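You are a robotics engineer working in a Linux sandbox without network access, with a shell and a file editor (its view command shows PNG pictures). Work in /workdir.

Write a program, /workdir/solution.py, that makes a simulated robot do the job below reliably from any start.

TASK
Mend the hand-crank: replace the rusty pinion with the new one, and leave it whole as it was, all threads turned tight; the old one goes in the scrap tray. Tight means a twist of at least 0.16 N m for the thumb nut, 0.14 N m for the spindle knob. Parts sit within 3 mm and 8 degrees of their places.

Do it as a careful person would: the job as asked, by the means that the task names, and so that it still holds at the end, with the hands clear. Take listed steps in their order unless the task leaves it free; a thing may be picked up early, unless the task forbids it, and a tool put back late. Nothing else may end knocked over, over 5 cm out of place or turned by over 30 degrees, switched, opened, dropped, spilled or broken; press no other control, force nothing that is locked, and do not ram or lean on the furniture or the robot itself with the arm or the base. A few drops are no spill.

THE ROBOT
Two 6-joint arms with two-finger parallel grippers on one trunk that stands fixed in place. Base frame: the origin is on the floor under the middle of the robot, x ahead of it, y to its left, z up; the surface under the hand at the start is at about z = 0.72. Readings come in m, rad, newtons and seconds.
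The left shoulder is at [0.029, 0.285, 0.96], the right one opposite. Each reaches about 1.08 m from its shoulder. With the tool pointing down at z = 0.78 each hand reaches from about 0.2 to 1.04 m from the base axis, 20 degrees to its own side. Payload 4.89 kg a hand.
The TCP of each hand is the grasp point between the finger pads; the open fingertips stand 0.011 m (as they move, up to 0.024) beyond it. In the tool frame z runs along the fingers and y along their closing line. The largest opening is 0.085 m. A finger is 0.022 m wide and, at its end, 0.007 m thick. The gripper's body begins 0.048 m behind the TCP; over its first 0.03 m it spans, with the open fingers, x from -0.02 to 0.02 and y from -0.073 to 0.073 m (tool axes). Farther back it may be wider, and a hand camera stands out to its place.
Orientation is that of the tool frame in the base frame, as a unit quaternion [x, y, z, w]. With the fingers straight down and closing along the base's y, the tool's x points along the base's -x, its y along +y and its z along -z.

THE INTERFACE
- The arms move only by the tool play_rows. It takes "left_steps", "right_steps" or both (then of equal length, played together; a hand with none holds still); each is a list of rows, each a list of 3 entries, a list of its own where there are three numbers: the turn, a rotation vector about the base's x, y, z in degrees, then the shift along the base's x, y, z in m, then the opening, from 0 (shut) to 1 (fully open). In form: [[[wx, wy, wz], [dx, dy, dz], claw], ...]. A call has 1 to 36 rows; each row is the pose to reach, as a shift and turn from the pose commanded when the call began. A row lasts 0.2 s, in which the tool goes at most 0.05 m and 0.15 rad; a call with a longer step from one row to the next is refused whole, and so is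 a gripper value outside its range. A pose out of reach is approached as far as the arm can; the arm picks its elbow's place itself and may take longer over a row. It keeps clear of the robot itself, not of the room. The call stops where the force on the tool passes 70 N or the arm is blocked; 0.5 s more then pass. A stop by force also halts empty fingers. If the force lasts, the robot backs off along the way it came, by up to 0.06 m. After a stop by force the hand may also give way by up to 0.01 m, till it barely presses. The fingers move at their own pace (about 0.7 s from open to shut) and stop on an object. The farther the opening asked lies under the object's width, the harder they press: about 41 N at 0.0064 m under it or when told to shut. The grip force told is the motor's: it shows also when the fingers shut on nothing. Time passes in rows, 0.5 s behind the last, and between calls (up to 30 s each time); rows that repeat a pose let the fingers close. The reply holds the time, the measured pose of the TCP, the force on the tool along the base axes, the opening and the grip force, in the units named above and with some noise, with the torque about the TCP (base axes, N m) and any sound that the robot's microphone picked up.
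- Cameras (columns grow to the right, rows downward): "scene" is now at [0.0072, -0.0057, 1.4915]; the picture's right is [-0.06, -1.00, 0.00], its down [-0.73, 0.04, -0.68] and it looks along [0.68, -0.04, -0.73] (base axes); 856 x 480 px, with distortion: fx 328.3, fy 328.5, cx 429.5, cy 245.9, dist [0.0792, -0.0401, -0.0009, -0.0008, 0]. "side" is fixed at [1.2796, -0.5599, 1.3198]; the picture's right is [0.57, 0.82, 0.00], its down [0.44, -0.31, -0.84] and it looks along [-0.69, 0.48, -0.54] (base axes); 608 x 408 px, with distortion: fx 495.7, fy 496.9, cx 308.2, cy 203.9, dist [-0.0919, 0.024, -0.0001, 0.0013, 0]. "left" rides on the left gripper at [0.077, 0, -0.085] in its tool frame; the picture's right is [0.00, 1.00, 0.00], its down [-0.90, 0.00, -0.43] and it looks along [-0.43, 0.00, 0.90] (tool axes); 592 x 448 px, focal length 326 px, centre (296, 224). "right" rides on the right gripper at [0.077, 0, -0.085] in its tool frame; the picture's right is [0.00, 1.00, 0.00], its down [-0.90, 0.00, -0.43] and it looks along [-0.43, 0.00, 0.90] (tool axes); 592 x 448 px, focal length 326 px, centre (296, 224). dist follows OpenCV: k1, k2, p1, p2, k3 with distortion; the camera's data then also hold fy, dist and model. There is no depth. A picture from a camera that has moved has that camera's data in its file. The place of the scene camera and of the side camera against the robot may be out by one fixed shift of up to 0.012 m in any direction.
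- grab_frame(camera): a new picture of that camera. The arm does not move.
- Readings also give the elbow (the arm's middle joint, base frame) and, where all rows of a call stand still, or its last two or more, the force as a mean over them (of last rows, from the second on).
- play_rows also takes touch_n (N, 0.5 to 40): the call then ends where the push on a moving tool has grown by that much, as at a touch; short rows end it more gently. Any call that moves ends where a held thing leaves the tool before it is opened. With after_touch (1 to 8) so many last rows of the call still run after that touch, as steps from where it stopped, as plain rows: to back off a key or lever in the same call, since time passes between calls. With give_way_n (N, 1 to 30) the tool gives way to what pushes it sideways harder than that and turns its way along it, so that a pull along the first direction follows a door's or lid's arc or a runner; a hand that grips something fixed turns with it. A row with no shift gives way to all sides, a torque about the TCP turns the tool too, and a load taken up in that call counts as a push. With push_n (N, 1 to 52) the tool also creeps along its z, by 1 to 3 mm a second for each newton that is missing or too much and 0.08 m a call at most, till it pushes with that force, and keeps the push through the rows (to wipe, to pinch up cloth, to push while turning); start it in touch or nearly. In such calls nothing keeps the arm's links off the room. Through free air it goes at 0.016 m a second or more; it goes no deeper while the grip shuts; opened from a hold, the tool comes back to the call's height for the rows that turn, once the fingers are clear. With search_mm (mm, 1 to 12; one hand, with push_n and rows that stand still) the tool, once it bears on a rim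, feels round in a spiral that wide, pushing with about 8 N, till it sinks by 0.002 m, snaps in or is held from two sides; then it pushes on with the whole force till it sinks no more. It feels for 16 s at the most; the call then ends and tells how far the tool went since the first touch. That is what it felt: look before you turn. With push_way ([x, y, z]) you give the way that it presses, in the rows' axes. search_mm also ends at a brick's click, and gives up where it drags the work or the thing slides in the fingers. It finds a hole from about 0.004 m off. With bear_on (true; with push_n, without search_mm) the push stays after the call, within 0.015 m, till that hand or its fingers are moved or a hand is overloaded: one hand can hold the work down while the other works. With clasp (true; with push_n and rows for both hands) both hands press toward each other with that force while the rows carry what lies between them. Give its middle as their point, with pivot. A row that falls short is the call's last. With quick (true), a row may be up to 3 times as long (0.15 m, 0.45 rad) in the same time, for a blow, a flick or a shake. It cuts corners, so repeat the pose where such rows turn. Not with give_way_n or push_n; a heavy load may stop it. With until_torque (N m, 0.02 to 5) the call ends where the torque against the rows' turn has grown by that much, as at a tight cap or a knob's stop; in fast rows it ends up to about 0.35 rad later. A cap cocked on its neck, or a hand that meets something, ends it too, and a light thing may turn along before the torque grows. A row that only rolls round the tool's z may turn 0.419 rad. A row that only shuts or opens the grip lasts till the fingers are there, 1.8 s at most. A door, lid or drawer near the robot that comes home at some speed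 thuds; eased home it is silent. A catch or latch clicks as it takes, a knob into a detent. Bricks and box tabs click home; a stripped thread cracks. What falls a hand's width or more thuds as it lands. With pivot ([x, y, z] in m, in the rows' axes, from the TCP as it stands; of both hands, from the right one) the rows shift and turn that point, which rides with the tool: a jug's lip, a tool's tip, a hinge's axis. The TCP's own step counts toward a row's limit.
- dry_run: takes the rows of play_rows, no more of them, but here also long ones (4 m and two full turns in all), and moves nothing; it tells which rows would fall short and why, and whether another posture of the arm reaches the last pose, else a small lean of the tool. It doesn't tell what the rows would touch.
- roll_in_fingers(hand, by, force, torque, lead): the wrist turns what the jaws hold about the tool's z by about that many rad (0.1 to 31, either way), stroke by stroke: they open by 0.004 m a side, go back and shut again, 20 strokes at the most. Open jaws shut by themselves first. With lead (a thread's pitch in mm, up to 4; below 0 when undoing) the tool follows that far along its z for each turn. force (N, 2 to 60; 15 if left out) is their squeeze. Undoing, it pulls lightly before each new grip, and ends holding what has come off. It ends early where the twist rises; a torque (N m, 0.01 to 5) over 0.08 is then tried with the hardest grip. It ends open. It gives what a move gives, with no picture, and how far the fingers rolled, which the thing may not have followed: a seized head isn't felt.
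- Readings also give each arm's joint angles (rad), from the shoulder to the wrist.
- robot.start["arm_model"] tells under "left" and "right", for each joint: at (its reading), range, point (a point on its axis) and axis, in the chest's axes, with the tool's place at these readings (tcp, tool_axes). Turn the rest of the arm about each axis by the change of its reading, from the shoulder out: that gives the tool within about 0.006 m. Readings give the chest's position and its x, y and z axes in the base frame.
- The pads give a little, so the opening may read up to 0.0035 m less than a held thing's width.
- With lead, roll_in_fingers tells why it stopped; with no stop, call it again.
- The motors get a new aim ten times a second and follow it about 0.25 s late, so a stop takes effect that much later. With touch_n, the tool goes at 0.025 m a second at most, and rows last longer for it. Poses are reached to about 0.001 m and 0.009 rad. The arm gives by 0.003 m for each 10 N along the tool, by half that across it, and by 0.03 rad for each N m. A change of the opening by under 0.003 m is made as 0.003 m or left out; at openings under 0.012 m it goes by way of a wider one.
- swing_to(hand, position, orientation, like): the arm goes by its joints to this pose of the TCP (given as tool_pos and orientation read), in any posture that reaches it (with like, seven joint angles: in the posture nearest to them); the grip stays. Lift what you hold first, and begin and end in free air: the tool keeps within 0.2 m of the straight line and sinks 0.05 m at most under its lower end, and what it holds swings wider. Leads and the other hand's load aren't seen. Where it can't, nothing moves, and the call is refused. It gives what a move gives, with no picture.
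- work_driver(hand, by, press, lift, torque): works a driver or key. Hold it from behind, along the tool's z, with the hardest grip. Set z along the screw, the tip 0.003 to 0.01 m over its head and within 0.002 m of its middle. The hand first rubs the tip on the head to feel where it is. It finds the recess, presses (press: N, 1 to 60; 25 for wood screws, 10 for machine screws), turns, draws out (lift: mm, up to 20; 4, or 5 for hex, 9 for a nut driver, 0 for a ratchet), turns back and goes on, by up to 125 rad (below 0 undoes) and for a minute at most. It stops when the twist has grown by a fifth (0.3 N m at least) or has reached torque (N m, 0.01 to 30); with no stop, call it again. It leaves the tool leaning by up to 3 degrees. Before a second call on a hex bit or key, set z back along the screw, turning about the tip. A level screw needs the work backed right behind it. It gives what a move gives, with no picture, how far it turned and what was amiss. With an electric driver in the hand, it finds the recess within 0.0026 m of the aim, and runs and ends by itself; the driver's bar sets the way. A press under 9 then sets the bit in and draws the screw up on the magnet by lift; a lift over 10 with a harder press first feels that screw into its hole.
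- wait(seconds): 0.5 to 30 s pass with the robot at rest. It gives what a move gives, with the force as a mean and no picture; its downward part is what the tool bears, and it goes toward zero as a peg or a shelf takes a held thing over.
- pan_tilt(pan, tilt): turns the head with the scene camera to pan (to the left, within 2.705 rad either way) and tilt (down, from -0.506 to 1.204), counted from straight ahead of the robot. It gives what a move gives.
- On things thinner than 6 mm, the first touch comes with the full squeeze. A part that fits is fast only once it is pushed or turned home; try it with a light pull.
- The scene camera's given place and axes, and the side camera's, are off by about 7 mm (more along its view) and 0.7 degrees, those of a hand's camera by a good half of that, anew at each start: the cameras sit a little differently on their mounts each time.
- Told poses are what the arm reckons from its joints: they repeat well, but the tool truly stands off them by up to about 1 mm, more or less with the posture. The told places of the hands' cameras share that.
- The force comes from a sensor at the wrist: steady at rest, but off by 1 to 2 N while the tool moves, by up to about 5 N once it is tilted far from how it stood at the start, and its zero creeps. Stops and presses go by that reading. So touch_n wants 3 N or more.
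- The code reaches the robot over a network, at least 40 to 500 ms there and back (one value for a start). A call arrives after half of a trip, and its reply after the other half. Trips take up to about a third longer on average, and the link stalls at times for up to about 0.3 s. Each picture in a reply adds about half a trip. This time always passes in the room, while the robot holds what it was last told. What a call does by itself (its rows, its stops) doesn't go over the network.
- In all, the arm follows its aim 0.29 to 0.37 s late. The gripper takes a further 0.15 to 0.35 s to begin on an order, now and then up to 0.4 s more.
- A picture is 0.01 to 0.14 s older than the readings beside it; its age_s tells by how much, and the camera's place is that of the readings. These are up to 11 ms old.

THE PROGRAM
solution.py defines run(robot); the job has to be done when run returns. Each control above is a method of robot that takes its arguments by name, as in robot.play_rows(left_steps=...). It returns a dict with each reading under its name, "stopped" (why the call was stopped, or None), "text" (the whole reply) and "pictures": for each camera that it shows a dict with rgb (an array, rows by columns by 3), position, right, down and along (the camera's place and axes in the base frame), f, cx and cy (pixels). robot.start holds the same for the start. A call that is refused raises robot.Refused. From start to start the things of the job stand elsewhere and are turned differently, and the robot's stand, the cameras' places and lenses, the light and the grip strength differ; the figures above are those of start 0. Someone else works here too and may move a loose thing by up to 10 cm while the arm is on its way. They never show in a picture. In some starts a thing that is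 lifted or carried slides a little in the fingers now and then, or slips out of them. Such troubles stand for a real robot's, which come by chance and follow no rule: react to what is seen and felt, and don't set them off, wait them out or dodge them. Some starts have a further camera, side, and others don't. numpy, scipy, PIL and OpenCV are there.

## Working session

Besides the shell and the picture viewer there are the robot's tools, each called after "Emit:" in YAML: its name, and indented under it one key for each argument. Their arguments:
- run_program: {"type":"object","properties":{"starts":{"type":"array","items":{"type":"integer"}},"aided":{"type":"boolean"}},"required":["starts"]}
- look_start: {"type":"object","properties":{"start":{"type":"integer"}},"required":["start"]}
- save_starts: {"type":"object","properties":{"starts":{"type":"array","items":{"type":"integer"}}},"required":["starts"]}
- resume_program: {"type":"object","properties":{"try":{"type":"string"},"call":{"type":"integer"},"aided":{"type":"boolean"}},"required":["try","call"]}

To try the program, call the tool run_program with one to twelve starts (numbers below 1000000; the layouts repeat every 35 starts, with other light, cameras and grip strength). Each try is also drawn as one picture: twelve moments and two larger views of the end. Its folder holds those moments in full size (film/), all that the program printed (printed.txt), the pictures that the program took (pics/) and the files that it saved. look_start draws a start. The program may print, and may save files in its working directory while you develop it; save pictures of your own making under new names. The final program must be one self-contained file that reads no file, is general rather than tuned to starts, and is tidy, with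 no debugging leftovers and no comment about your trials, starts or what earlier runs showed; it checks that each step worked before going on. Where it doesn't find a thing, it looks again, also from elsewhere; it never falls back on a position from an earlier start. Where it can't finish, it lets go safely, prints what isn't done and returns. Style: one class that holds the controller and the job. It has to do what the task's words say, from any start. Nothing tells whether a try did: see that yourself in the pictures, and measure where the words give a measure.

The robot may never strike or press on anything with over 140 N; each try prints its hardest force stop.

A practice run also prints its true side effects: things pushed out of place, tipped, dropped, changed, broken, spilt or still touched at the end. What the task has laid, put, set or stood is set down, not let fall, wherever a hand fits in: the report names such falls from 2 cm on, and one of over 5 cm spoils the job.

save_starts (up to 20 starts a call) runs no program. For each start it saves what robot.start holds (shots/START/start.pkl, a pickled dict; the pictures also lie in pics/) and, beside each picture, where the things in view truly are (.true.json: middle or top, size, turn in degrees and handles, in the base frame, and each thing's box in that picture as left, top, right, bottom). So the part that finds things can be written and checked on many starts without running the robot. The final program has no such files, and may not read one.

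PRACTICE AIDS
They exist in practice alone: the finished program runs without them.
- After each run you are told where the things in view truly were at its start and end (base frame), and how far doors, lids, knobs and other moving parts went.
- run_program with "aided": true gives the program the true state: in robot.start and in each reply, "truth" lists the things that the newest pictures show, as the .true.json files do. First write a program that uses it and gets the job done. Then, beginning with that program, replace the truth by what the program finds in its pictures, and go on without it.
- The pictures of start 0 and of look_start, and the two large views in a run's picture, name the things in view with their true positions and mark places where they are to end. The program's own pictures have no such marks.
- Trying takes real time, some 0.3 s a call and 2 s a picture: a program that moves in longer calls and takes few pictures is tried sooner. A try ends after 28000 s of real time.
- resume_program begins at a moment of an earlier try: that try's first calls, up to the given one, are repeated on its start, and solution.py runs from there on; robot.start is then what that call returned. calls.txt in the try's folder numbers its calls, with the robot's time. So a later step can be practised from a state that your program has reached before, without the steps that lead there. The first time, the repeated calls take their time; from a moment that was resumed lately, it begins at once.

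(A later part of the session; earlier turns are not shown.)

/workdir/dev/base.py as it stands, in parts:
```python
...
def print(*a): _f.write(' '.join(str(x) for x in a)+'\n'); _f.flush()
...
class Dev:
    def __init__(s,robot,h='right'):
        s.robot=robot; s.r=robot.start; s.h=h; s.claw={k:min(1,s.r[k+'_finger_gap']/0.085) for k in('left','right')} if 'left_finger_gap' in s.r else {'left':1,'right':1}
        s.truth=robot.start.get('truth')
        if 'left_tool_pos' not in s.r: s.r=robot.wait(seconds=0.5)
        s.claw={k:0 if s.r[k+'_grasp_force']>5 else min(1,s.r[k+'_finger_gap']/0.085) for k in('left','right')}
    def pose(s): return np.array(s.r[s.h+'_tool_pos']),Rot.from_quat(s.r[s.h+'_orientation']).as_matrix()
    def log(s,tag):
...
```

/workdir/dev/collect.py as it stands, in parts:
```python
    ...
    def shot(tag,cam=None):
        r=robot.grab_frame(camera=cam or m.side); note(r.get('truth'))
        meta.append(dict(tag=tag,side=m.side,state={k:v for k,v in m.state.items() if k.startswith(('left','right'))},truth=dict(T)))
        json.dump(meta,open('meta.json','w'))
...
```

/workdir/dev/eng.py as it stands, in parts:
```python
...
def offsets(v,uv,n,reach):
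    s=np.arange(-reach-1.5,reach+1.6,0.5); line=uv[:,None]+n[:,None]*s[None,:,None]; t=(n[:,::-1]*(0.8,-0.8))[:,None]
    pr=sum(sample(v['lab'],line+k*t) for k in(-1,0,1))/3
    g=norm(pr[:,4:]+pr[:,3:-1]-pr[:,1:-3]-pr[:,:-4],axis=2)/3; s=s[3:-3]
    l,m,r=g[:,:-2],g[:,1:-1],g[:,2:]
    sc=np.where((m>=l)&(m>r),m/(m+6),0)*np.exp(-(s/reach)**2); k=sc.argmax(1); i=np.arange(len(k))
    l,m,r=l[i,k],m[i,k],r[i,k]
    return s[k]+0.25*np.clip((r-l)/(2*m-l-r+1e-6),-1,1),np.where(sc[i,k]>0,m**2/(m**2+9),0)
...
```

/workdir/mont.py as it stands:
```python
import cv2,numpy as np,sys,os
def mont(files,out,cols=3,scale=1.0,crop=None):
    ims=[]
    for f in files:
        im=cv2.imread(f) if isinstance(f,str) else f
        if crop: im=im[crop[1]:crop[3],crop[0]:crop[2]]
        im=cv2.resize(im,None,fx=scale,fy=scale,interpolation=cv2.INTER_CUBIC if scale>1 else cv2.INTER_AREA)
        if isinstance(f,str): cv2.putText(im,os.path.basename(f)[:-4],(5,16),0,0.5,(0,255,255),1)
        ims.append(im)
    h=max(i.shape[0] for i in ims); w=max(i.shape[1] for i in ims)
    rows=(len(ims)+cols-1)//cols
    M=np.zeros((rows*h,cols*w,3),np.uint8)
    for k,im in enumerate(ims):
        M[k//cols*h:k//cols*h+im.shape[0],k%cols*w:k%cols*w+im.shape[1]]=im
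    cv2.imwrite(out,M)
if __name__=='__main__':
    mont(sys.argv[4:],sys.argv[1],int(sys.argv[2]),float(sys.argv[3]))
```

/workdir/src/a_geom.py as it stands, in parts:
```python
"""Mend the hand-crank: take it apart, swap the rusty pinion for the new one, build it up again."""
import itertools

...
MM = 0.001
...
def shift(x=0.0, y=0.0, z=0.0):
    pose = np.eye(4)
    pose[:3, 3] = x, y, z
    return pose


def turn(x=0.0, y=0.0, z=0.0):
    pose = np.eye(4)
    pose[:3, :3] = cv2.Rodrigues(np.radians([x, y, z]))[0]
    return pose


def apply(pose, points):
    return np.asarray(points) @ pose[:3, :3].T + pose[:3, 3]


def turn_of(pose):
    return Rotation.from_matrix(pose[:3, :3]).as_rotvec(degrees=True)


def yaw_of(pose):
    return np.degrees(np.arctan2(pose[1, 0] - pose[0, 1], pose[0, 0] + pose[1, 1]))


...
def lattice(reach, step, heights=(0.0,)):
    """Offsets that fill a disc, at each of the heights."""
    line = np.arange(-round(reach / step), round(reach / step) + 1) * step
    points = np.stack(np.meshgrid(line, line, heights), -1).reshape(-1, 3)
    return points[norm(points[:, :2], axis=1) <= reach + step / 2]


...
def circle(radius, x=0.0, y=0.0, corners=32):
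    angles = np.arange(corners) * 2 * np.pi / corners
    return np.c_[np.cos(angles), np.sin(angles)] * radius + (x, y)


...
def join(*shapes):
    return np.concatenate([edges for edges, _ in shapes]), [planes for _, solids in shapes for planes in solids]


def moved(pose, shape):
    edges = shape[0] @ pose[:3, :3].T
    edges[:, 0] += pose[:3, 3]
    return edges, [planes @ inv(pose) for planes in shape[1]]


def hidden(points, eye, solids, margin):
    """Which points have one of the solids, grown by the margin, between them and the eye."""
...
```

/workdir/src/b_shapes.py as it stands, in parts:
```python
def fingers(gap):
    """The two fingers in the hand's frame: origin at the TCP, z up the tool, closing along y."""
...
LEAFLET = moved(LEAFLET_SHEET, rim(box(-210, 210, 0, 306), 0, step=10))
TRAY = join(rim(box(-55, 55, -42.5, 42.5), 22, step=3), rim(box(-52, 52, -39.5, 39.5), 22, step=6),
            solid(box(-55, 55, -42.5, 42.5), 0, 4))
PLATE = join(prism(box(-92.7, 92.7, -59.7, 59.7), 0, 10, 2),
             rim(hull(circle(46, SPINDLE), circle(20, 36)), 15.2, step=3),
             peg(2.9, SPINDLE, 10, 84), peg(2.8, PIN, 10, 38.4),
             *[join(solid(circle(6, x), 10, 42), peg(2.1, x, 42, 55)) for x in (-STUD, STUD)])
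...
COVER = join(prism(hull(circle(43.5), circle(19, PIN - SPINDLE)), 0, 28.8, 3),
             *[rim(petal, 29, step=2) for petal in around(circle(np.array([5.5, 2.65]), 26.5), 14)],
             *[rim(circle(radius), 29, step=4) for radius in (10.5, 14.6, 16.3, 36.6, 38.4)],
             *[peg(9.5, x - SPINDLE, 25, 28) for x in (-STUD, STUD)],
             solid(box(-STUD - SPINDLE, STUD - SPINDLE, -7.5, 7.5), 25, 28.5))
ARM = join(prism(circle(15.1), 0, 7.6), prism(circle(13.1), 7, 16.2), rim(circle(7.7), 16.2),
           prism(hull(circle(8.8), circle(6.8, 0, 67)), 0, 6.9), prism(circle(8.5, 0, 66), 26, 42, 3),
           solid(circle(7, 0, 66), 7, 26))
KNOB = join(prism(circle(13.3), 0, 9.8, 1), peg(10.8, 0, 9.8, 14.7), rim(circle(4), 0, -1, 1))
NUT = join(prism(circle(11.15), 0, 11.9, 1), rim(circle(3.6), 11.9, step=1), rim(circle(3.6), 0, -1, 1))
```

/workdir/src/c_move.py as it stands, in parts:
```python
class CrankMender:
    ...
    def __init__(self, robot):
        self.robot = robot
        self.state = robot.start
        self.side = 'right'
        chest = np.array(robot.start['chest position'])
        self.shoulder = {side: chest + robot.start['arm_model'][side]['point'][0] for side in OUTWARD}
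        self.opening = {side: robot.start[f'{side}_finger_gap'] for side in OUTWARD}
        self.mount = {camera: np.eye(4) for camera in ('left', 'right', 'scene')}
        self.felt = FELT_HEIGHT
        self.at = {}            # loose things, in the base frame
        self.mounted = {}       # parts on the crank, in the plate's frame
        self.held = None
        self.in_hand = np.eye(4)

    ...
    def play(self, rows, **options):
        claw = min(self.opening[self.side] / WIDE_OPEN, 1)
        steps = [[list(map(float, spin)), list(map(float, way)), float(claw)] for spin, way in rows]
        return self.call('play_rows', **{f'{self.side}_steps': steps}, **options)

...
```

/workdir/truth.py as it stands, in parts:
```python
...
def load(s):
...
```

Emit:
run_program:
  starts: [15,23,32]
  aided: true

```text
start 15: the program ran to its end; ended at 38 s after 24 calls; force stops 0; side effects: none; picture: runs/015_start15/film.png
truly, at the start (base frame, m): crank back plate middle [0.795, 0.157, 0.769], turned 7.0 degrees; large gear middle [0.782, 0.155, 0.772], turned 7.0 degrees; new pinion middle [0.656, -0.006, 0.738], turned -80.0 degrees; gear cover middle [0.795, 0.157, 0.758], turned 7.0 degrees; crank arm middle [0.778, 0.185, 0.807], turned 7.0 degrees; thumb nut middle [0.724, 0.148, 0.778], turned 7.0 degrees; thumb nut middle [0.865, 0.166, 0.778], turned 7.0 degrees; spindle knob middle [0.782, 0.155, 0.809], turned 7.0 degrees; scrap tray top [0.969, 0.178, 0.731], turned 166.0 degrees; teal pile middle [0.391, 0.073, 0.77], turned 6.0 degrees; folded baby t-shirt middle [0.392, 0.08, 0.75], turned 7.0 degrees; folded baby t-shirt middle [0.391, 0.075, 0.73], turned 5.0 degrees; crank leaflet middle [0.885, 0.372, 0.853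], turned 3.0 degrees
truly, at the end (base frame, m): crank back plate middle [0.795, 0.157, 0.769], turned 7.0 degrees; new pinion middle [0.656, -0.006, 0.738], turned -80.0 degrees; gear cover middle [0.795, 0.157, 0.758], turned 7.0 degrees; crank arm middle [0.778, 0.185, 0.807], turned 7.0 degrees; thumb nut middle [0.724, 0.148, 0.778], turned 7.0 degrees; thumb nut middle [0.865, 0.166, 0.778], turned 7.0 degrees; spindle knob middle [0.782, 0.155, 0.809], turned 7.0 degrees; scrap tray top [0.969, 0.178, 0.731], turned 166.0 degrees; green felt board middle [0.863, 0.093, 0.73], turned 5.0 degrees; crank leaflet middle [0.885, 0.372, 0.853], turned 3.0 degrees; scrap tray middle [0.969, 0.178, 0.738], turned 166.0 degrees; teal pile middle [0.391, 0.073, 0.77], turned 6.0 degrees; folded baby t-shirt middle [0.392, 0.08, 0.75], turned 7.0 degrees; folded baby t-shirt middle [0.391, 0.075, 0.73], turned 5.0 degrees

start 23: the program ran to its end; ended at 42 s after 24 calls; force stops 0; side effects: none; picture: runs/015_start23/film.png
truly, at the start (base frame, m): crank back plate middle [0.819, 0.018, 0.769], turned 5.0 degrees; large gear middle [0.806, 0.017, 0.772], turned 5.0 degrees; new pinion middle [0.673, -0.207, 0.737], turned 121.0 degrees; gear cover middle [0.819, 0.018, 0.758], turned 5.0 degrees; crank arm middle [0.803, 0.047, 0.807], turned 5.0 degrees; thumb nut middle [0.748, 0.012, 0.778], turned 5.0 degrees; thumb nut middle [0.889, 0.025, 0.778], turned 5.0 degrees; spindle knob middle [0.806, 0.017, 0.809], turned 5.0 degrees; scrap tray top [1.012, 0.016, 0.731], turned -18.0 degrees; crank leaflet middle [0.894, 0.236, 0.853], turned 1.0 degrees; teal pile middle [0.402, -0.044, 0.77], turned 2.0 degrees; folded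 baby t-shirt middle [0.404, -0.037, 0.75], turned 3.0 degrees; folded baby t-shirt middle [0.402, -0.041, 0.73], turned 2.0 degrees
truly, at the end (base frame, m): crank back plate middle [0.819, 0.018, 0.769], turned 5.0 degrees; large gear middle [0.806, 0.017, 0.772], turned 5.0 degrees; new pinion middle [0.673, -0.207, 0.737], turned 121.0 degrees; gear cover middle [0.819, 0.018, 0.758], turned 5.0 degrees; crank arm middle [0.803, 0.047, 0.807], turned 5.0 degrees; thumb nut middle [0.748, 0.012, 0.778], turned 5.0 degrees; thumb nut middle [0.889, 0.025, 0.778], turned 5.0 degrees; spindle knob middle [0.806, 0.017, 0.809], turned 5.0 degrees; scrap tray top [1.012, 0.016, 0.731], turned -18.0 degrees; green felt board middle [0.871, -0.048, 0.73], turned 2.0 degrees; crank leaflet middle [0.894, 0.236, 0.853], turned 1.0 degrees; scrap tray middle [1.012, 0.016, 0.738], turned -18.0 degrees; teal pile middle [0.402, -0.044, 0.77], turned 2.0 degrees; folded baby t-shirt middle [0.404, -0.037, 0.75], turned 3.0 degrees; folded baby t-shirt middle [0.402, -0.041, 0.73], turned 2.0 degrees

start 32: the program ran to its end; ended at 39 s after 24 calls; force stops 0; side effects: none; picture: runs/015_start32/film.png
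truly, at the start (base frame, m): crank back plate middle [0.814, 0.096, 0.769], turned -86.0 degrees; large gear middle [0.813, 0.109, 0.772], turned -86.0 degrees; new pinion middle [0.616, 0.136, 0.737], turned -100.0 degrees; gear cover middle [0.814, 0.096, 0.758], turned -86.0 degrees; crank arm middle [0.843, 0.111, 0.807], turned -86.0 degrees; thumb nut middle [0.808, 0.167, 0.778], turned -86.0 degrees; thumb nut middle [0.819, 0.025, 0.778], turned -86.0 degrees; spindle knob middle [0.813, 0.109, 0.809], turned -86.0 degrees; scrap tray top [0.744, -0.142, 0.731], turned -26.0 degrees; scrap tray middle [0.744, -0.142, 0.738], turned -26.0 degrees; teal pile middle [0.78, 0.407, 0.77], turned -88.0 degrees; folded baby t-shirt middle [0.787, 0.406, 0.75], turned -87.0 degrees
truly, at the end (base frame, m): crank back plate middle [0.814, 0.096, 0.769], turned -86.0 degrees; large gear middle [0.813, 0.109, 0.772], turned -86.0 degrees; new pinion middle [0.616, 0.136, 0.737], turned -100.0 degrees; gear cover middle [0.814, 0.096, 0.758], turned -86.0 degrees; crank arm middle [0.843, 0.111, 0.807], turned -86.0 degrees; thumb nut middle [0.808, 0.167, 0.778], turned -86.0 degrees; thumb nut middle [0.819, 0.025, 0.778], turned -86.0 degrees; spindle knob middle [0.813, 0.109, 0.809], turned -86.0 degrees; scrap tray top [0.744, -0.142, 0.731], turned -26.0 degrees; green felt board middle [0.777, -0.062, 0.73], turned -87.0 degrees; scrap tray middle [0.744, -0.142, 0.738], turned -26.0 degrees; teal pile middle [0.78, 0.407, 0.77], turned -88.0 degrees; folded baby t-shirt middle [0.787, 0.406, 0.75], turned -87.0 degrees; folded baby t-shirt middle [0.782, 0.407, 0.73], turned -88.0 degrees; crank leaflet middle [1.068, -0.119, 0.853], turned -93.0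 degrees
```

```bash
cd /workdir; ls runs/015_start15/ runs/015_start15/pics | head -50; python3 mont.py m0.png 4 0.75 $(ls runs/015_start23/pics/*.png | tail -9 | head -8) $(ls runs/015_start15/pics/*.png | tail -9 | head -2) $(ls runs/015_start32/pics/*.png | tail -9 | head -2); python3 -c "
import json
for m in json.load(open('runs/015_start23/meta.json')): print(m['tag'],m['side'],m.get('err'),m.get('posture'),m['state'][m['side']+'_joint angles'])"
```

```text
runs/015_start15/:
calls.txt
film
film.png
meta.json
pics
printed.txt
solution.py

runs/015_start15/pics:
000_left.json
000_left.png
000_right.json
000_right.png
000_scene.json
000_scene.png
000_side.json
000_side.png
007_scene.json
007_scene.png
009_left.json
009_left.png
012_left.json
012_left.png
015_left.json
015_left.png
017_left.json
017_left.png
020_left.json
020_left.png
022_left.json
022_left.png
025_left.json
025_left.png
027_left.json
027_left.png
030_left.json
030_left.png
scene right None None [-0.497, -0.288, 0.0, 1.873, 1.587, 1.571, -0.497]
over left None None [0.342, 0.922, 0.0, 0.429, 1.351, 1.573, 1.913]
calib left 0.0007516194338188143 [-18.90284615604654, 0.26055553210691323, 0.03082492241409862] [0.33, 1.0, 0.0, 0.552, 1.546, 1.569, 0.005]
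calib left 0.0004977432936514814 [-19.606834154366155, -149.48550411171038, 0.06623943210455008] [0.342, 0.967, 0.0, 0.812, 1.775, 1.569, -2.609]
calib left 0.0007188163081991343 [-20.351823178364356, -73.53636286362736, 0.04289760977486512] [0.356, 1.051, 0.0, 0.649, 1.698, 1.574, -1.283]
calib left 0.0007589269728207435 [-12.95922905806968, -43.745664510371775, 0.15818723979868277] [0.227, 0.798, 0.0, 1.265, 2.346, 1.295, -0.763]
calib left 0.0005920866663509307 [-18.930812989673473, -0.06950473312708952, 0.030200537516116843] [0.33, 1.105, 0.0, 0.546, 1.642, 1.569, 0.0]
calib left 0.0008397837786554118 [-24.653506658587137, 43.73045252273774, 0.12997171160011978] [0.429, 0.859, 0.0, 1.145, 2.279, 1.841, 0.764]
calib left 0.0008393910022007257 [-17.58732338448563, 73.79297050803652, 0.049633342787841706] [0.307, 1.028, 0.0, 0.7, 1.726, 1.571, 1.288]
calib left 0.0007740516869663006 [-18.207166129685312, 149.0728360896831, 0.07207769430076327] [0.318, 0.951, 0.0, 0.845, 1.798, 1.569, 2.602]
```

View /workdir/m0.png

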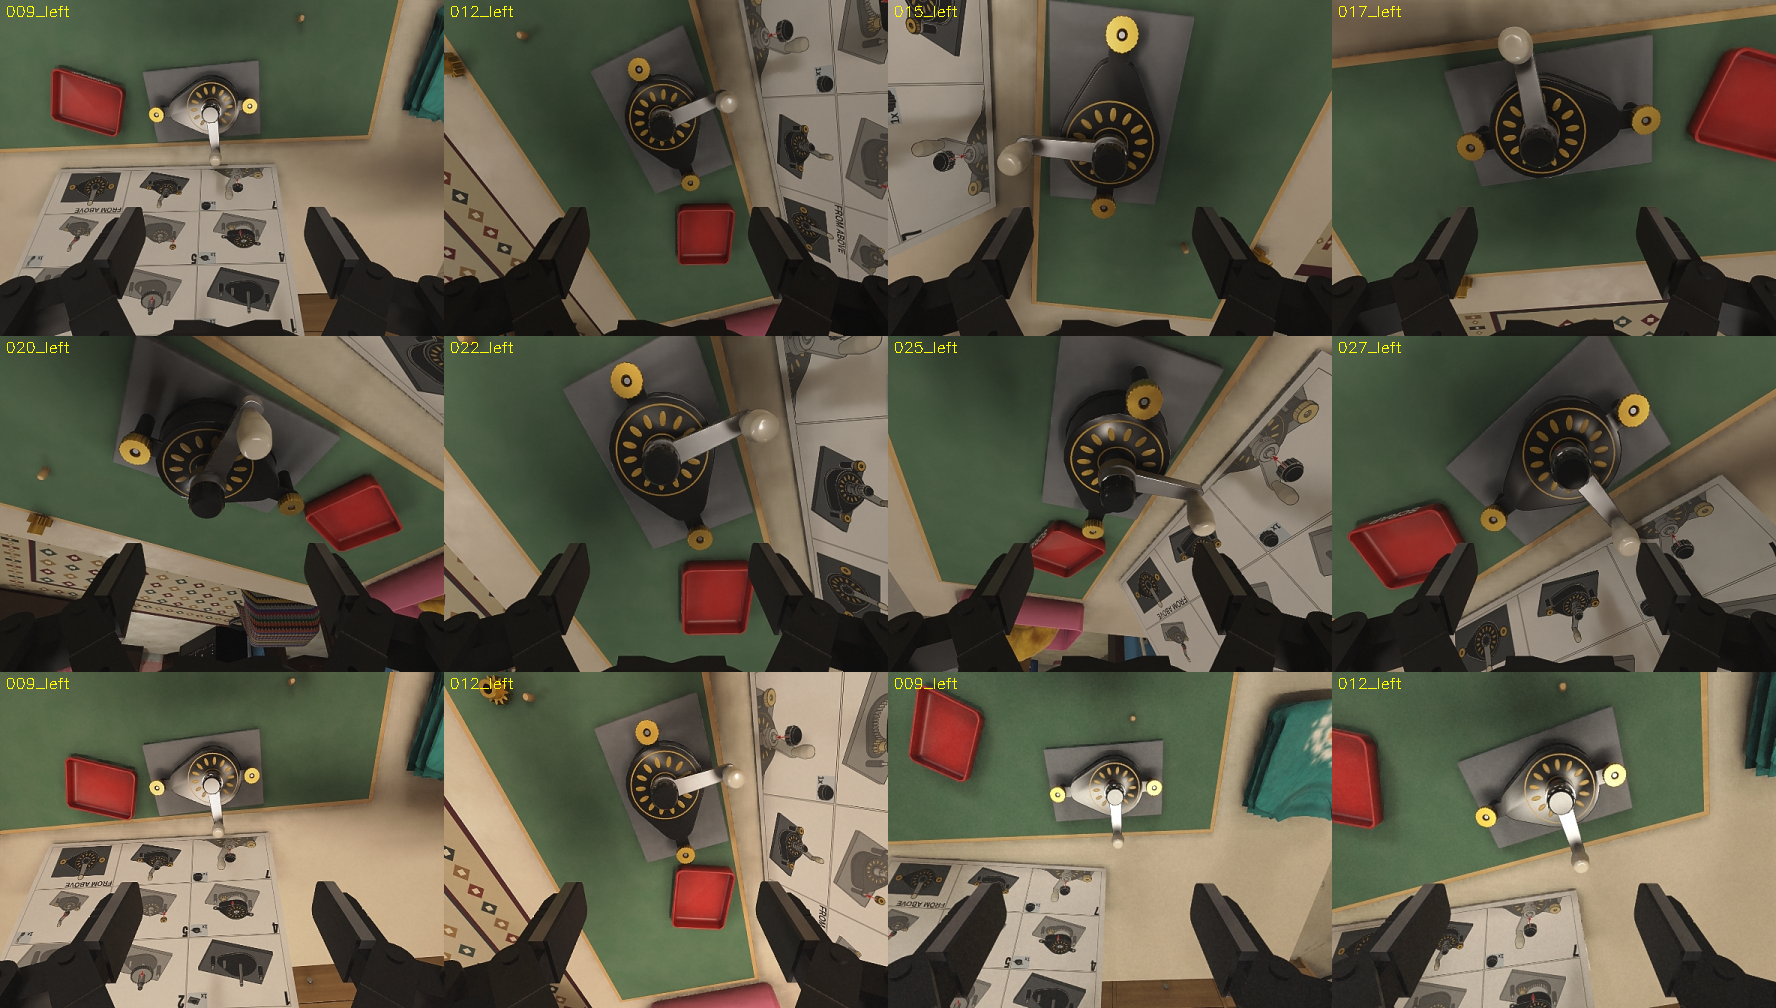

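```bash
cd /workdir; mkdir -p data/cal; for s in 15 23 32; do mkdir -p data/cal/$s; cp -r runs/015_start$s/pics runs/015_start$s/meta.json data/cal/$s/; done
cat > src/a_see.py <<'E'

# ---- Matching shapes to pictures ----
# A play says how far a fit may move a pose along and about each of its own axes (mm, degrees).

FLAT = (5, 5, 0, 0, 0, 5)
FREE = (5, 5, 5, 15, 15, 10)


def make_view(shot, mount, screens):
    """A picture made ready for matching; screens are the solids that stand in front of the room."""
    rgb, focal, centre = shot['rgb'], shot['f'], np.array([shot['cx'], shot['cy']])
    if 'dist' in shot:
        lens, ideal = (np.array([[focal, 0, centre[0]], [0, fy, centre[1]], [0, 0, 1]]) for fy in (shot['fy'], focal))
        rgb = cv2.undistort(rgb, lens, np.asarray(shot['dist']), None, ideal)
    camera = shift(*shot['position'])
    camera[:3, :3] = Rotation.from_matrix(np.c_[shot['right'], shot['down'], shot['along']]).as_matrix()
    lab = cv2.GaussianBlur(cv2.cvtColor(rgb.astype(np.float32) / 255, cv2.COLOR_RGB2Lab), (0, 0), 0.6)
    across, down = (cv2.Scharr(lab, -1, *axis) / 32 for axis in ((1, 0), (0, 1)))
    grain = np.dstack([(across ** 2 - down ** 2).sum(2), (2 * across * down).sum(2)])
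    grain /= (across ** 2 + down ** 2).sum(2, keepdims=True) + 2
    return SimpleNamespace(rgb=rgb, lab=lab, grain=grain, focal=focal, centre=centre,
                           camera=camera @ mount, screens=screens)


def sample(image, pixels):
    pixels = np.atleast_3d(pixels.T).T.astype(np.float32)
    return cv2.remap(image, pixels[..., 0], pixels[..., 1], cv2.INTER_LINEAR)


def project(view, points):
    """Pixels of points in the base frame, and which of them the picture shows."""
    seen = apply(inv(view.camera), points)
    pixels = view.centre + view.focal * seen[:, :2] / np.maximum(seen[:, 2:], MM)
    inside = (pixels > 3).all(1) & (pixels < np.array(view.lab.shape[1::-1]) - 4).all(1)
    return pixels, inside & ~hidden(points, view.camera[:3, 3], view.screens, 1.5 * MM)


def cast(view, pixels, height):
    """Where the rays through pixels meet a level plane."""
    rays = np.c_[(pixels - view.centre) / view.focal, np.ones(len(pixels))] @ view.camera[:3, :3].T
    return view.camera[:3, 3] + rays * (height - view.camera[2, 3]) / np.minimum(rays[:, 2:], -0.01)


def facing_edges(view, shape, pose, most=None):
    """The edges of a shape that it does not hide itself, in the base frame, with their weights."""
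    edges, solids = shape
    eye = apply(inv(pose), view.camera[:3, 3])
    face, next_face = (np.sum(edges[:, i] * (eye - edges[:, 0]), 1) for i in (2, 3))
    kept = np.flatnonzero(face * next_face <= 0)
    kept = kept[::len(kept) // most + 1] if most else kept
    kept = kept[~hidden(edges[kept, 0], eye, solids, -0.15 * MM)]
    weights = np.where((face > 0) & (next_face == 0), 1, 0.3)
    return apply(pose, edges[kept, 0]), edges[kept, 1] @ pose[:3, :3].T, weights[kept]


def edge_pixels(view, points, directions):
    """Edge samples as the camera has them: place, pixel and the unit normal in the picture."""
    seen = apply(inv(view.camera), points)
    directions = directions @ view.camera[:3, :3]
    flat = seen[..., :2] / np.maximum(seen[..., 2:], MM)
    normals = (directions[:, :2] - flat * directions[:, 2:])[..., ::-1] * (-1, 1)
    return seen, view.centre + view.focal * flat, normals / (norm(normals, axis=-1, keepdims=True) + 1e-9)


def agreement(grain, pixels, normals):
    """1 where the picture has an edge with this normal, -1 where one crosses it, 0 where it has none."""
    found = sample(grain, pixels)
    across, down = normals[..., 0], normals[..., 1]
    return found[..., 0] * (across ** 2 - down ** 2) + found[..., 1] * 2 * across * down


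def match(views, shape, pose):
    """How well the views bear out a shape at a pose: about 0 by chance, 1 at best."""
    total = shown = whole = 0
    for view in views:
        points, directions, weights = facing_edges(view, shape, pose)
        whole += weights.sum()
        weights = weights * project(view, points)[1]
        shown += weights.sum()
        total += agreement(view.grain, *edge_pixels(view, points, directions)[1:])[0] @ weights
    return total / max(shown, 0.2 * whole)


def scan(views, shape, poses, offsets, step):
    """Each pose at its best offset, the likeliest first."""
    middle = offsets.mean(0)
    blurs = [0.4 * step * view.focal / norm(poses[0][:3, 3] + middle - view.camera[:3, 3]) for view in views]
    grains = [cv2.GaussianBlur(view.grain, (0, 0), blur) for view, blur in zip(views, blurs)]
    found = []
    for pose in poses:
        scores = 0
        for view, grain in zip(views, grains):
            points, directions, weights = facing_edges(view, shape, shift(*middle) @ pose, 160)
            places = points + (offsets - middle)[:, None]
            scores += agreement(grain, *edge_pixels(view, places, directions)[1:]) @ weights / weights.sum()
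        found.append((scores.max(), shift(*offsets[scores.argmax()]) @ pose))
    return [pose for _, pose in sorted(found, key=lambda entry: -entry[0])]


def nearest_edges(view, pixels, normals, reach):
    """How far along each normal the picture has its edge (pixels), and how sure that edge is."""
    steps = np.arange(-reach - 1.5, reach + 1.6, 0.5)
    lines = pixels[:, None] + normals[:, None] * steps[:, None]
    aside = normals[:, None, ::-1] * (0.8, -0.8)
    colour = sum(sample(view.lab, lines + k * aside) for k in (-1, 0, 1)) / 3
    change = norm(colour[:, 4:] + colour[:, 3:-1] - colour[:, 1:-3] - colour[:, :-4], axis=2) / 3
    steps, around_peak = steps[3:-3], np.stack([change[:, :-2], change[:, 1:-1], change[:, 2:]])
    before, peak, after = around_peak
    appeal = ((peak >= before) & (peak > after)) * peak / (peak + 6) * np.exp(-(steps / reach) ** 2)
    best = appeal.argmax(1)
    before, peak, after = around_peak[:, np.arange(len(best)), best]
    fine = 0.25 * np.clip((after - before) / (2 * peak - before - after + 1e-6), -1, 1)
    return steps[best] + fine, (appeal.max(1) > 0) * peak ** 2 / (peak ** 2 + 9)


def fit(views, shape, pose, play, reaches=(4, 3, 3, 2, 2), camera_play=(0,) * 6):
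    """Draw a shape onto the edges in the views; with camera_play the views' camera is moved too."""
    scale = np.r_[play, camera_play] * np.tile(np.repeat([MM, np.pi / 180], 3), 2)
    gone = np.zeros(12)
    for reach in reaches:
        stiffness, pull = np.eye(12), -gone
        for view in views:
            points, directions, weights = facing_edges(view, shape, pose)
            seen, pixels, normals = edge_pixels(view, points, directions)
            miss, sure = nearest_edges(view, pixels, normals, reach)
            weights = weights * project(view, points)[1] * sure / (1 + (miss / (0.45 * reach)) ** 2)
            depth = np.maximum(seen[:, 2:], MM)
            slope = view.focal / depth * np.c_[normals, -np.sum(normals * seen[:, :2] / depth, 1)]
            own = slope @ view.camera[:3, :3].T @ pose[:3, :3]
            rows = np.c_[own, np.cross(apply(inv(pose), points), own), -slope, -np.cross(seen, slope)] * scale
            stiffness += rows.T @ (rows * weights[:, None])
            pull = pull + rows.T @ (weights * miss)
        change = np.linalg.solve(stiffness, pull)
        gone += change
        thing, camera = (shift(*part[:3]) @ turn(*np.degrees(part[3:])) for part in np.split(change * scale, 2))
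        pose = pose @ thing
        for view in views:
            view.camera = view.camera @ camera
    return pose


def locate(views, shape, poses, offsets, step, play):
    """The best fit that can be had from any of the poses at any of the offsets, and its match."""
    nudge = np.degrees(step / 2 / norm(shape[0][:, 0, :2], axis=1).max()) * (play[5] > 0)
    found = []
    for pose in scan(views, shape, poses, offsets, step)[:6]:
        near = [pose @ turn(z=angle) for angle in {-nudge, 0, nudge}]
        pose = fit(views, shape, scan(views, shape, near, lattice(step, step / 4), step / 3)[0], play)
        found.append((pose, match(views, shape, pose)))
    return max(found, key=lambda entry: entry[1])


def greenness(lab):
    return -lab[..., 1] / (lab[..., 0] + 16)

E
cat > dev/lib.py <<'E'
import sys; sys.path.insert(0,'/workdir')
from types import SimpleNamespace
for f in('a_geom','a_see','b_shapes','b_parts'): exec(open(f'/workdir/src/{f}.py').read())
import json,glob,pickle,time,truth
def handof(st,side):
    p=shift(*st[side+'_tool_pos']); p[:3,:3]=Rotation.from_quat(st[side+'_orientation']).as_matrix(); return p@turn(y=180)
def readshot(f):
    c=json.load(open(f[:-4]+'.json')); c['rgb']=cv2.imread(f)[:,:,::-1].copy(); return c
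def draw(v,items,scale=1,crop=None,text=None):
    im=cv2.resize(v.rgb[:,:,::-1],None,fx=scale,fy=scale,interpolation=cv2.INTER_CUBIC); al=[]
    for sh,p in items:
        P,D,w=facing_edges(v,sh,p); uv,ok=project(v,P); al.append(uv[ok])
        for q,ww in zip(uv[ok],w[ok]): cv2.circle(im,tuple(np.round(((q+0.5)*scale-0.5)*8).astype(int)),5 if scale<2 else 8,(255,255,0) if ww>0.35 else (255,0,255),-1,cv2.LINE_AA,3)
    if crop and sum(map(len,al)):
        al=np.vstack(al); c=(al.min(0)+al.max(0))/2*scale; r=int(((al.max(0)-al.min(0)).max()/2+10)*scale)
        im=cv2.resize(cv2.getRectSubPix(im,(2*r,2*r),tuple(c)),(crop,crop),interpolation=cv2.INTER_AREA)
    elif crop: im=cv2.resize(im,(crop,crop))
    if text: cv2.putText(im,text,(4,16),0,0.5,(0,255,255),1,cv2.LINE_AA)
    return im
def sheet(ims,cols,out='/workdir/m0.png'):
    ims=list(ims)+[ims[0]*0]*(-len(ims)%cols); cv2.imwrite(out,np.vstack([np.hstack(ims[i:i+cols]) for i in range(0,len(ims),cols)]))
E
sed -i 's/^import itertools$/from types import SimpleNamespace/' src/a_geom.py
cat > dev/t_cal.py <<'E'
exec(open('/workdir/dev/lib.py').read())
CR=join(PLATE,moved(shift(-.013,0,.016),COVER),moved(shift(-.013,0,.057),ARM),moved(shift(-.013,0,.075),KNOB),moved(shift(-.071,0,.045),NUT),moved(shift(.071,0,.045),NUT))
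CR2=join(PLATE,moved(shift(-.013,0,.016),COVER),(np.zeros((0,4,3)),moved(shift(-.013,0,.057),ARM)[1]+moved(shift(-.013,0,.075),KNOB)[1]),moved(shift(-.071,0,.045),NUT),moved(shift(.071,0,.045),NUT))
ims=[]
for s in(15,23,32):
    M=json.load(open(f'data/cal/{s}/meta.json')); fs=[f for f in sorted(glob.glob(f'data/cal/{s}/pics/*.png')) if '000_' not in f]
    V=[make_view(readshot(f),np.eye(4),moved(handof(m['state'],m['side']),fingers(.085))[1]) for f,m in zip(fs,M)]
    T=M[-1]['truth']; b=T['green felt board']; B=shift(*b['centre'][:2],.727)@turn(z=b['yaw']); p=T['crank back plate']
    t=time.time(); off=lattice(.3,.01); off=off[np.abs(off[:,1])<.1]@B[:3,:3].T
    P,q=locate([V[1]],CR,[B@turn(z=a) for a in range(0,360,10)],off,.01,FLAT); print(s,'over',P[:3,3].round(4),yaw_of(P).round(1),q.round(2),p['centre'],p['yaw'],round(time.time()-t,1))
    Tr,q=locate([V[1]],TRAY,[B@turn(z=a) for a in range(0,180,10)],off,.01,FLAT); print('   tray',Tr[:3,3].round(4),yaw_of(Tr).round(1),q.round(2),T['scrap tray top'])
    t=time.time(); L,q=locate(V[:2],LEAFLET,[B@turn(z=h)@shift(y=.19)@turn(z=a) for h in(0,180) for a in range(-15,16,3)],lattice(.15,.01),.01,FLAT); l=T['crank leaflet']; print('   leaf',(L@shift(y=.0965))[:3,3].round(4),yaw_of(L).round(1),q.round(2),l['centre'],l['yaw'],round(time.time()-t,1))
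    ims.append(draw(V[1],[(CR,P),(TRAY,Tr),(LEAFLET,L)]))
    t=time.time(); cal=V[2:]; told=[v.camera.copy() for v in cal]; own=[]
    for v in cal:
        Q,q=locate([v],CR,[P],lattice(.02,.003,(-.008,0,.008)),.003,(5,5,8,1,1,3)); own.append(Q); print('     ',(inv(P)@Q)[:3,3].round(4)*1000,turn_of(inv(P)@Q).round(2),q.round(2))
    from scipy.optimize import least_squares
    pts=CR2[0][::40,0]; st=lambda x: shift(*x[:3]*MM)@turn(*x[3:])
    def res(x): return np.r_[np.concatenate([(apply(inv(v.camera@st(x[:6]))@P@st(x[6:]),pts)-apply(inv(v.camera)@Q,pts)).ravel() for v,Q in zip(cal,own)])/MM,x[9:11]*1000,x[8]]
    x=least_squares(res,np.zeros(12)).x; print('   first',x.round(2))
    for v in cal: v.camera=v.camera@st(x[:6])
    P2=fit(cal,CR2,P@st(x[6:]),(5,5,3,0,0,3),(3,3,2,2,2,2),(5,5,5,1,1,1)); Mo=inv(told[0])@cal[0].camera
    print('   mount',(Mo[:3,3]*1000).round(2),turn_of(Mo).round(2),'plate',P2[:3,3].round(4),yaw_of(P2).round(2),[match([v],CR2,P2).round(2).item() for v in cal],round(time.time()-t,1))
    print('   per view',[((inv(P2)@fit([v],CR2,P2,FLAT))[:2,3]*1000).round(2).tolist() for v in cal])
    for n,sh,seat in(('slab',PLATE,shift()),('cover',COVER,shift(-.013,0,.016)),('arm',ARM,shift(-.013,0,.057)),('knob',KNOB,shift(-.013,0,.075)),('nut',NUT,shift(-.071,0,.045)),('nut',NUT,shift(.071,0,.045))):
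        Q=inv(P2@seat)@fit(cal,sh,P2@seat,FREE); print('     ',n,(Q[:3,3]*1000).round(2),turn_of(Q).round(2),match(cal,sh,P2@seat@Q).round(2))
    ims.append(draw(cal[3],[(CR,P2)])); ims.append(draw(cal[4],[(CR,P2)]))
sheet(ims,3)
E
time python3 dev/t_cal.py
```

```text
15 over [0.7927 0.1556 0.727 ] 7.4 0.78 [0.795, 0.157, 0.769] 7.0 0.9
   tray [0.9649 0.176  0.727 ] 168.6 0.85 {'name': 'scrap tray', 'top': [0.969, 0.178, 0.731], 'size': [0.1, 0.075], 'yaw': 166.0}
   leaf [0.8815 0.3719 0.727 ] 3.8 0.7 [0.885, 0.372, 0.853] 3.0 0.5
      [ 1.4  2.2 -2. ] [-0.17  0.15 -0.1 ] 0.78
      [ 3.  -0.2 -2. ] [-0.02 -0.11 -0.1 ] 0.76
      [ 3.5  2.  -1.7] [ 0.06  0.15 -0.1 ] 0.78
      [ 3.   2.2 -2. ] [-0.13  0.32 -0.12] 0.7
      [ 1.5  2.8 -1.8] [-0.08  0.14 -0.09] 0.78
      [ 1.   2.2 -2.1] [-0.21  0.2  -0.13] 0.74
      [ 0.3  1.  -1.7] [-0.19  0.04 -0.1 ] 0.77
      [ 1.3 -0.7 -2.1] [-0.19  0.08  0.01] 0.77
   first [-2.12  0.84 -0.81 -0.11  0.17 -0.01  1.98  1.08 -0.66 -0.    0.    0.  ]
   mount [-2.49  1.06 -0.79] [-0.07  0.29 -0.14] plate [0.7945 0.157  0.7263] 7.6 [0.86, 0.85, 0.83, 0.76, 0.85, 0.83, 0.82, 0.83] 1.4
   per view [[0.02, -0.15], [-0.13, 0.01], [0.08, 0.12], [0.12, -0.01], [-0.05, 0.02], [-0.06, -0.0], [0.08, 0.01], [-0.01, -0.04]]
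      slab [-0.07 -0.06 -0.08] [-0.15  0.08 -0.02] 0.63
      cover [0.09 0.08 0.19] [ 0.13 -0.18  0.08] 0.59
      arm [ 0.05 -0.1   1.61] [-1.24 -0.03  0.06] 0.51
      knob [ 0.04 -0.06  0.05] [-1.31  0.11  3.51] 0.44
      nut [-0.07  0.08  0.  ] [0.33 0.45 3.25] 0.85
      nut [ 0.2  -0.06 -0.41] [-0.39 -0.02  4.15] 0.81
23 over [0.8169 0.0206 0.727 ] 5.4 0.66 [0.819, 0.018, 0.769] 5.0 0.8
   tray [1.0027 0.0179 0.727 ] 162.5 0.84 {'name': 'scrap tray', 'top': [1.012, 0.016, 0.731], 'size': [0.1, 0.075], 'yaw': -18.0}
   leaf [0.8939 0.2373 0.727 ] 1.3 0.68 [0.894, 0.236, 0.853] 1.0 0.4
      [  4.   -3.7 -11.1] [-0.11  0.09 -0.09] 0.76
      [ -3.   -3.4 -10.6] [ 0.05  0.1  -0.05] 0.76
      [  0.7  -5.8 -10.4] [ 0.12  0.15 -0.07] 0.75
      [ 4.6 -9.2 -8.6] [-0.11  0.21 -0.03] 0.67
      [  4.2  -3.5 -10.8] [-0.02  0.09 -0.1 ] 0.76
      [ 7.7  0.1 -8.6] [ 0.05  0.22 -0.11] 0.73
      [  2.7   0.5 -10.9] [-0.09  0.03 -0.1 ] 0.76
      [ -1.7   0.3 -10.8] [-0.1   0.17  0.01] 0.76
   first [ -0.86   1.29 -11.69  -0.07   0.1   -0.04   0.84  -2.46   0.44  -0.
   0.     0.02]
   mount [ -0.96   1.26 -11.65] [-0.07  0.12  0.01] plate [0.818  0.0182 0.7274] 5.34 [0.85, 0.82, 0.8, 0.74, 0.84, 0.81, 0.83, 0.81] 1.3
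   per view [[-0.12, -0.04], [-0.12, -0.16], [0.09, 0.06], [0.08, -0.01], [0.01, 0.02], [-0.06, 0.03], [0.02, -0.13], [0.12, 0.22]]
      slab [-0.04 -0.   -0.06] [-0.13  0.12 -0.02] 0.62
      cover [0.04 0.05 0.17] [ 0.09 -0.1   0.01] 0.57
      arm [ 0.09 -0.25  1.61] [-1.37 -0.13  0.07] 0.49
      knob [ 0.02 -0.21 -0.11] [-1.73  0.54  0.55] 0.43
      nut [-0.07  0.1  -0.  ] [0.59 0.42 1.59] 0.86
      nut [ 0.24  0.02 -0.48] [0.19 0.06 2.95] 0.83
32 over [0.8049 0.0876 0.727 ] -85.8 0.72 [0.814, 0.096, 0.769] -86.0 0.8
   tray [ 0.7321 -0.1549  0.727 ] -27.0 0.76 {'name': 'scrap tray', 'top': [0.744, -0.142, 0.731], 'size': [0.1, 0.075], 'yaw': -26.0}
   leaf [ 1.0912 -0.1052  0.727 ] -97.8 0.47 [1.068, -0.119, 0.853] -93.0 0.4
      [-2.5 -1.3  5.6] [-1.02 -0.51 -0.11] 0.78
      [-15.9  13.9   6.4] [-0.14 -0.1  -0.04] 0.78
      [-15.2   1.6   6.5] [-0.72  0.09 -0.11] 0.77
      [-11.9  -1.7   3.7] [-0.68  0.12 -0.24] 0.73
      [-3.6 -0.4  6.3] [-1.01 -0.46 -0.14] 0.75
      [1.6 3.  2.7] [-0.71 -0.37 -0.2 ] 0.73
      [ 1.7 10.3  6.6] [-0.62 -0.76 -0.05] 0.76
      [-7.4 18.5  6.4] [ 0.01 -0.47 -0.08] 0.75
   first [ 4.66  2.01  7.84 -0.45  0.7  -0.41 -8.08  8.75  0.41 -0.   -0.    0.59]
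   mount [4.47 1.95 8.16] [-0.43  0.73 -0.35] plate [0.813  0.0962 0.7272] -85.31 [0.82, 0.82, 0.84, 0.78, 0.8, 0.79, 0.8, 0.82] 1.3
   per view [[0.26, -0.08], [0.18, -0.0], [-0.01, -0.32], [0.03, 0.37], [-0.12, 0.02], [0.03, -0.2], [-0.09, 0.03], [-0.07, 0.22]]
      slab [ 0.12 -0.27 -0.25] [-0.61 -0.23 -0.04] 0.61
      cover [ 0.03 -0.06  0.09] [-0.3  -0.17  0.04] 0.57
      arm [-0.08 -0.28  1.75] [-1.66 -0.35  0.01] 0.5
      knob [-0.18  0.27  0.01] [-0.4   0.25 -1.66] 0.45
      nut [-0.12  0.24 -0.36] [ 0.3  -0.21  2.24] 0.85
      nut [-0.01  0.17 -0.04] [0.05 0.38 1.32] 0.84
real	0m12.610s
user	0m12.924s
sys	0m0.417s
```

```bash
cd /workdir; sed -e 's/(5,5,3,0,0,3),(3,3,2,2,2,2)/(5,5,3,.5,.5,3),(3,3,2,2,2,2,2,2,2,2)/' -e "s/yaw_of(P2).round(2),/turn_of(turn(z=-yaw_of(P2))@P2).round(2),/" -e "s/fit(\[v\],CR2,P2,FLAT))\[:2,3\]/fit([v],CR2,P2,(5,5,5,0,0,5)))[:3,3]/" dev/t_cal.py > /tmp/t.py; python3 /tmp/t.py | grep -e mount -e 'per view'; python3 - <<'E'
exec(open('/workdir/dev/lib.py').read())
for s in(15,32):
    M=json.load(open(f'data/cal/{s}/meta.json')); fs=[f for f in sorted(glob.glob(f'data/cal/{s}/pics/*.png')) if '000_' not in f]
    for f,m in list(zip(fs,M))[1:]:
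        c=readshot(f); v=make_view(c,np.eye(4),[]); R=inv(handof(m['state'],m['side']))@v.camera; print(s,(R[:3,3]*1000).round(2),turn_of(R).round(2),c['age_s'],c['f'])
E
```

```text
   mount [-2.52  1.21 -0.76] [-0.03  0.32 -0.27] plate [0.7944 0.1569 0.7263] [-0.1   0.13 -0.  ] [0.86, 0.85, 0.83, 0.76, 0.86, 0.83, 0.83, 0.83] 1.7
   per view [[-0.03, -0.14, -0.07], [-0.18, -0.02, -0.23], [0.09, 0.17, 0.24], [0.14, -0.04, -0.04], [-0.06, 0.02, 0.06], [-0.02, 0.03, -0.12], [0.08, -0.02, 0.23], [-0.04, -0.01, -0.17]]
   mount [ -0.98   1.39 -11.6 ] [-0.04  0.14 -0.1 ] plate [0.8179 0.0182 0.7273] [-0.03  0.14 -0.  ] [0.85, 0.83, 0.8, 0.74, 0.84, 0.82, 0.83, 0.82] 1.6
   per view [[-0.12, -0.04, -0.23], [-0.11, -0.16, 0.03], [0.12, 0.13, 0.33], [0.12, -0.13, -0.16], [0.0, 0.03, 0.06], [0.01, 0.05, -0.15], [0.03, -0.11, -0.08], [0.12, 0.23, -0.0]]
   mount [4.25 2.15 8.07] [-0.37  0.89 -0.9 ] plate [0.8127 0.0961 0.7272] [-0.5  -0.26  0.  ] [0.82, 0.83, 0.84, 0.77, 0.81, 0.78, 0.82, 0.83] 1.5
   per view [[0.23, -0.03, -0.52], [0.14, 0.03, 0.22], [-0.04, -0.32, 0.17], [-0.12, 0.34, 0.39], [-0.11, 0.05, -0.05], [-0.12, 0.15, -0.65], [-0.02, -0.03, 0.25], [-0.1, 0.25, 0.05]]
15 [-77.72  -0.71  84.69] [113.27 113.18  25.59] 0.029 325.9
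15 [-77.51  -1.13  85.01] [113.08 113.14  25.44] 0.034 325.9
15 [-77.42  -0.81  84.87] [113.15 113.14  25.84] 0.024 325.9
15 [-77.71  -0.65  84.9 ] [113.12 113.02  25.59] 0.029 325.9
15 [-77.79  -0.6   84.99] [113.12 113.15  25.63] 0.026 325.9
15 [-77.95  -0.92  84.8 ] [113.13 113.12  25.6 ] 0.032 325.9
15 [-77.68  -0.73  84.89] [113.09 113.21  25.51] 0.048 325.9
15 [-77.93  -0.73  85.1 ] [113.29 113.05  25.61] 0.021 325.9
15 [-77.49  -0.57  84.55] [113.2  113.15  25.62] 0.027 325.9
32 [-77.77  -0.51  84.64] [113.26 113.11  25.49] 0.083 325.9
32 [-77.54  -1.18  85.03] [113.29 113.18  25.37] 0.086 325.9
32 [-77.66  -0.86  84.85] [113.17 113.03  25.61] 0.083 325.9
32 [-77.86  -0.88  85.08] [113.18 113.02  25.38] 0.106 325.9
32 [-77.53  -0.63  84.54] [113.12 113.08  25.45] 0.114 325.9
32 [-77.69  -0.67  84.97] [113.3 113.1  25.4] 0.105 325.9
32 [-77.52  -0.87  85.  ] [113.35 113.21  25.47] 0.105 325.9
32 [-77.82  -0.84  85.11] [113.25 113.16  25.5 ] 0.106 325.9
32 [-77.81  -0.92  84.7 ] [113.17 113.    25.69] 0.106 325.9
```

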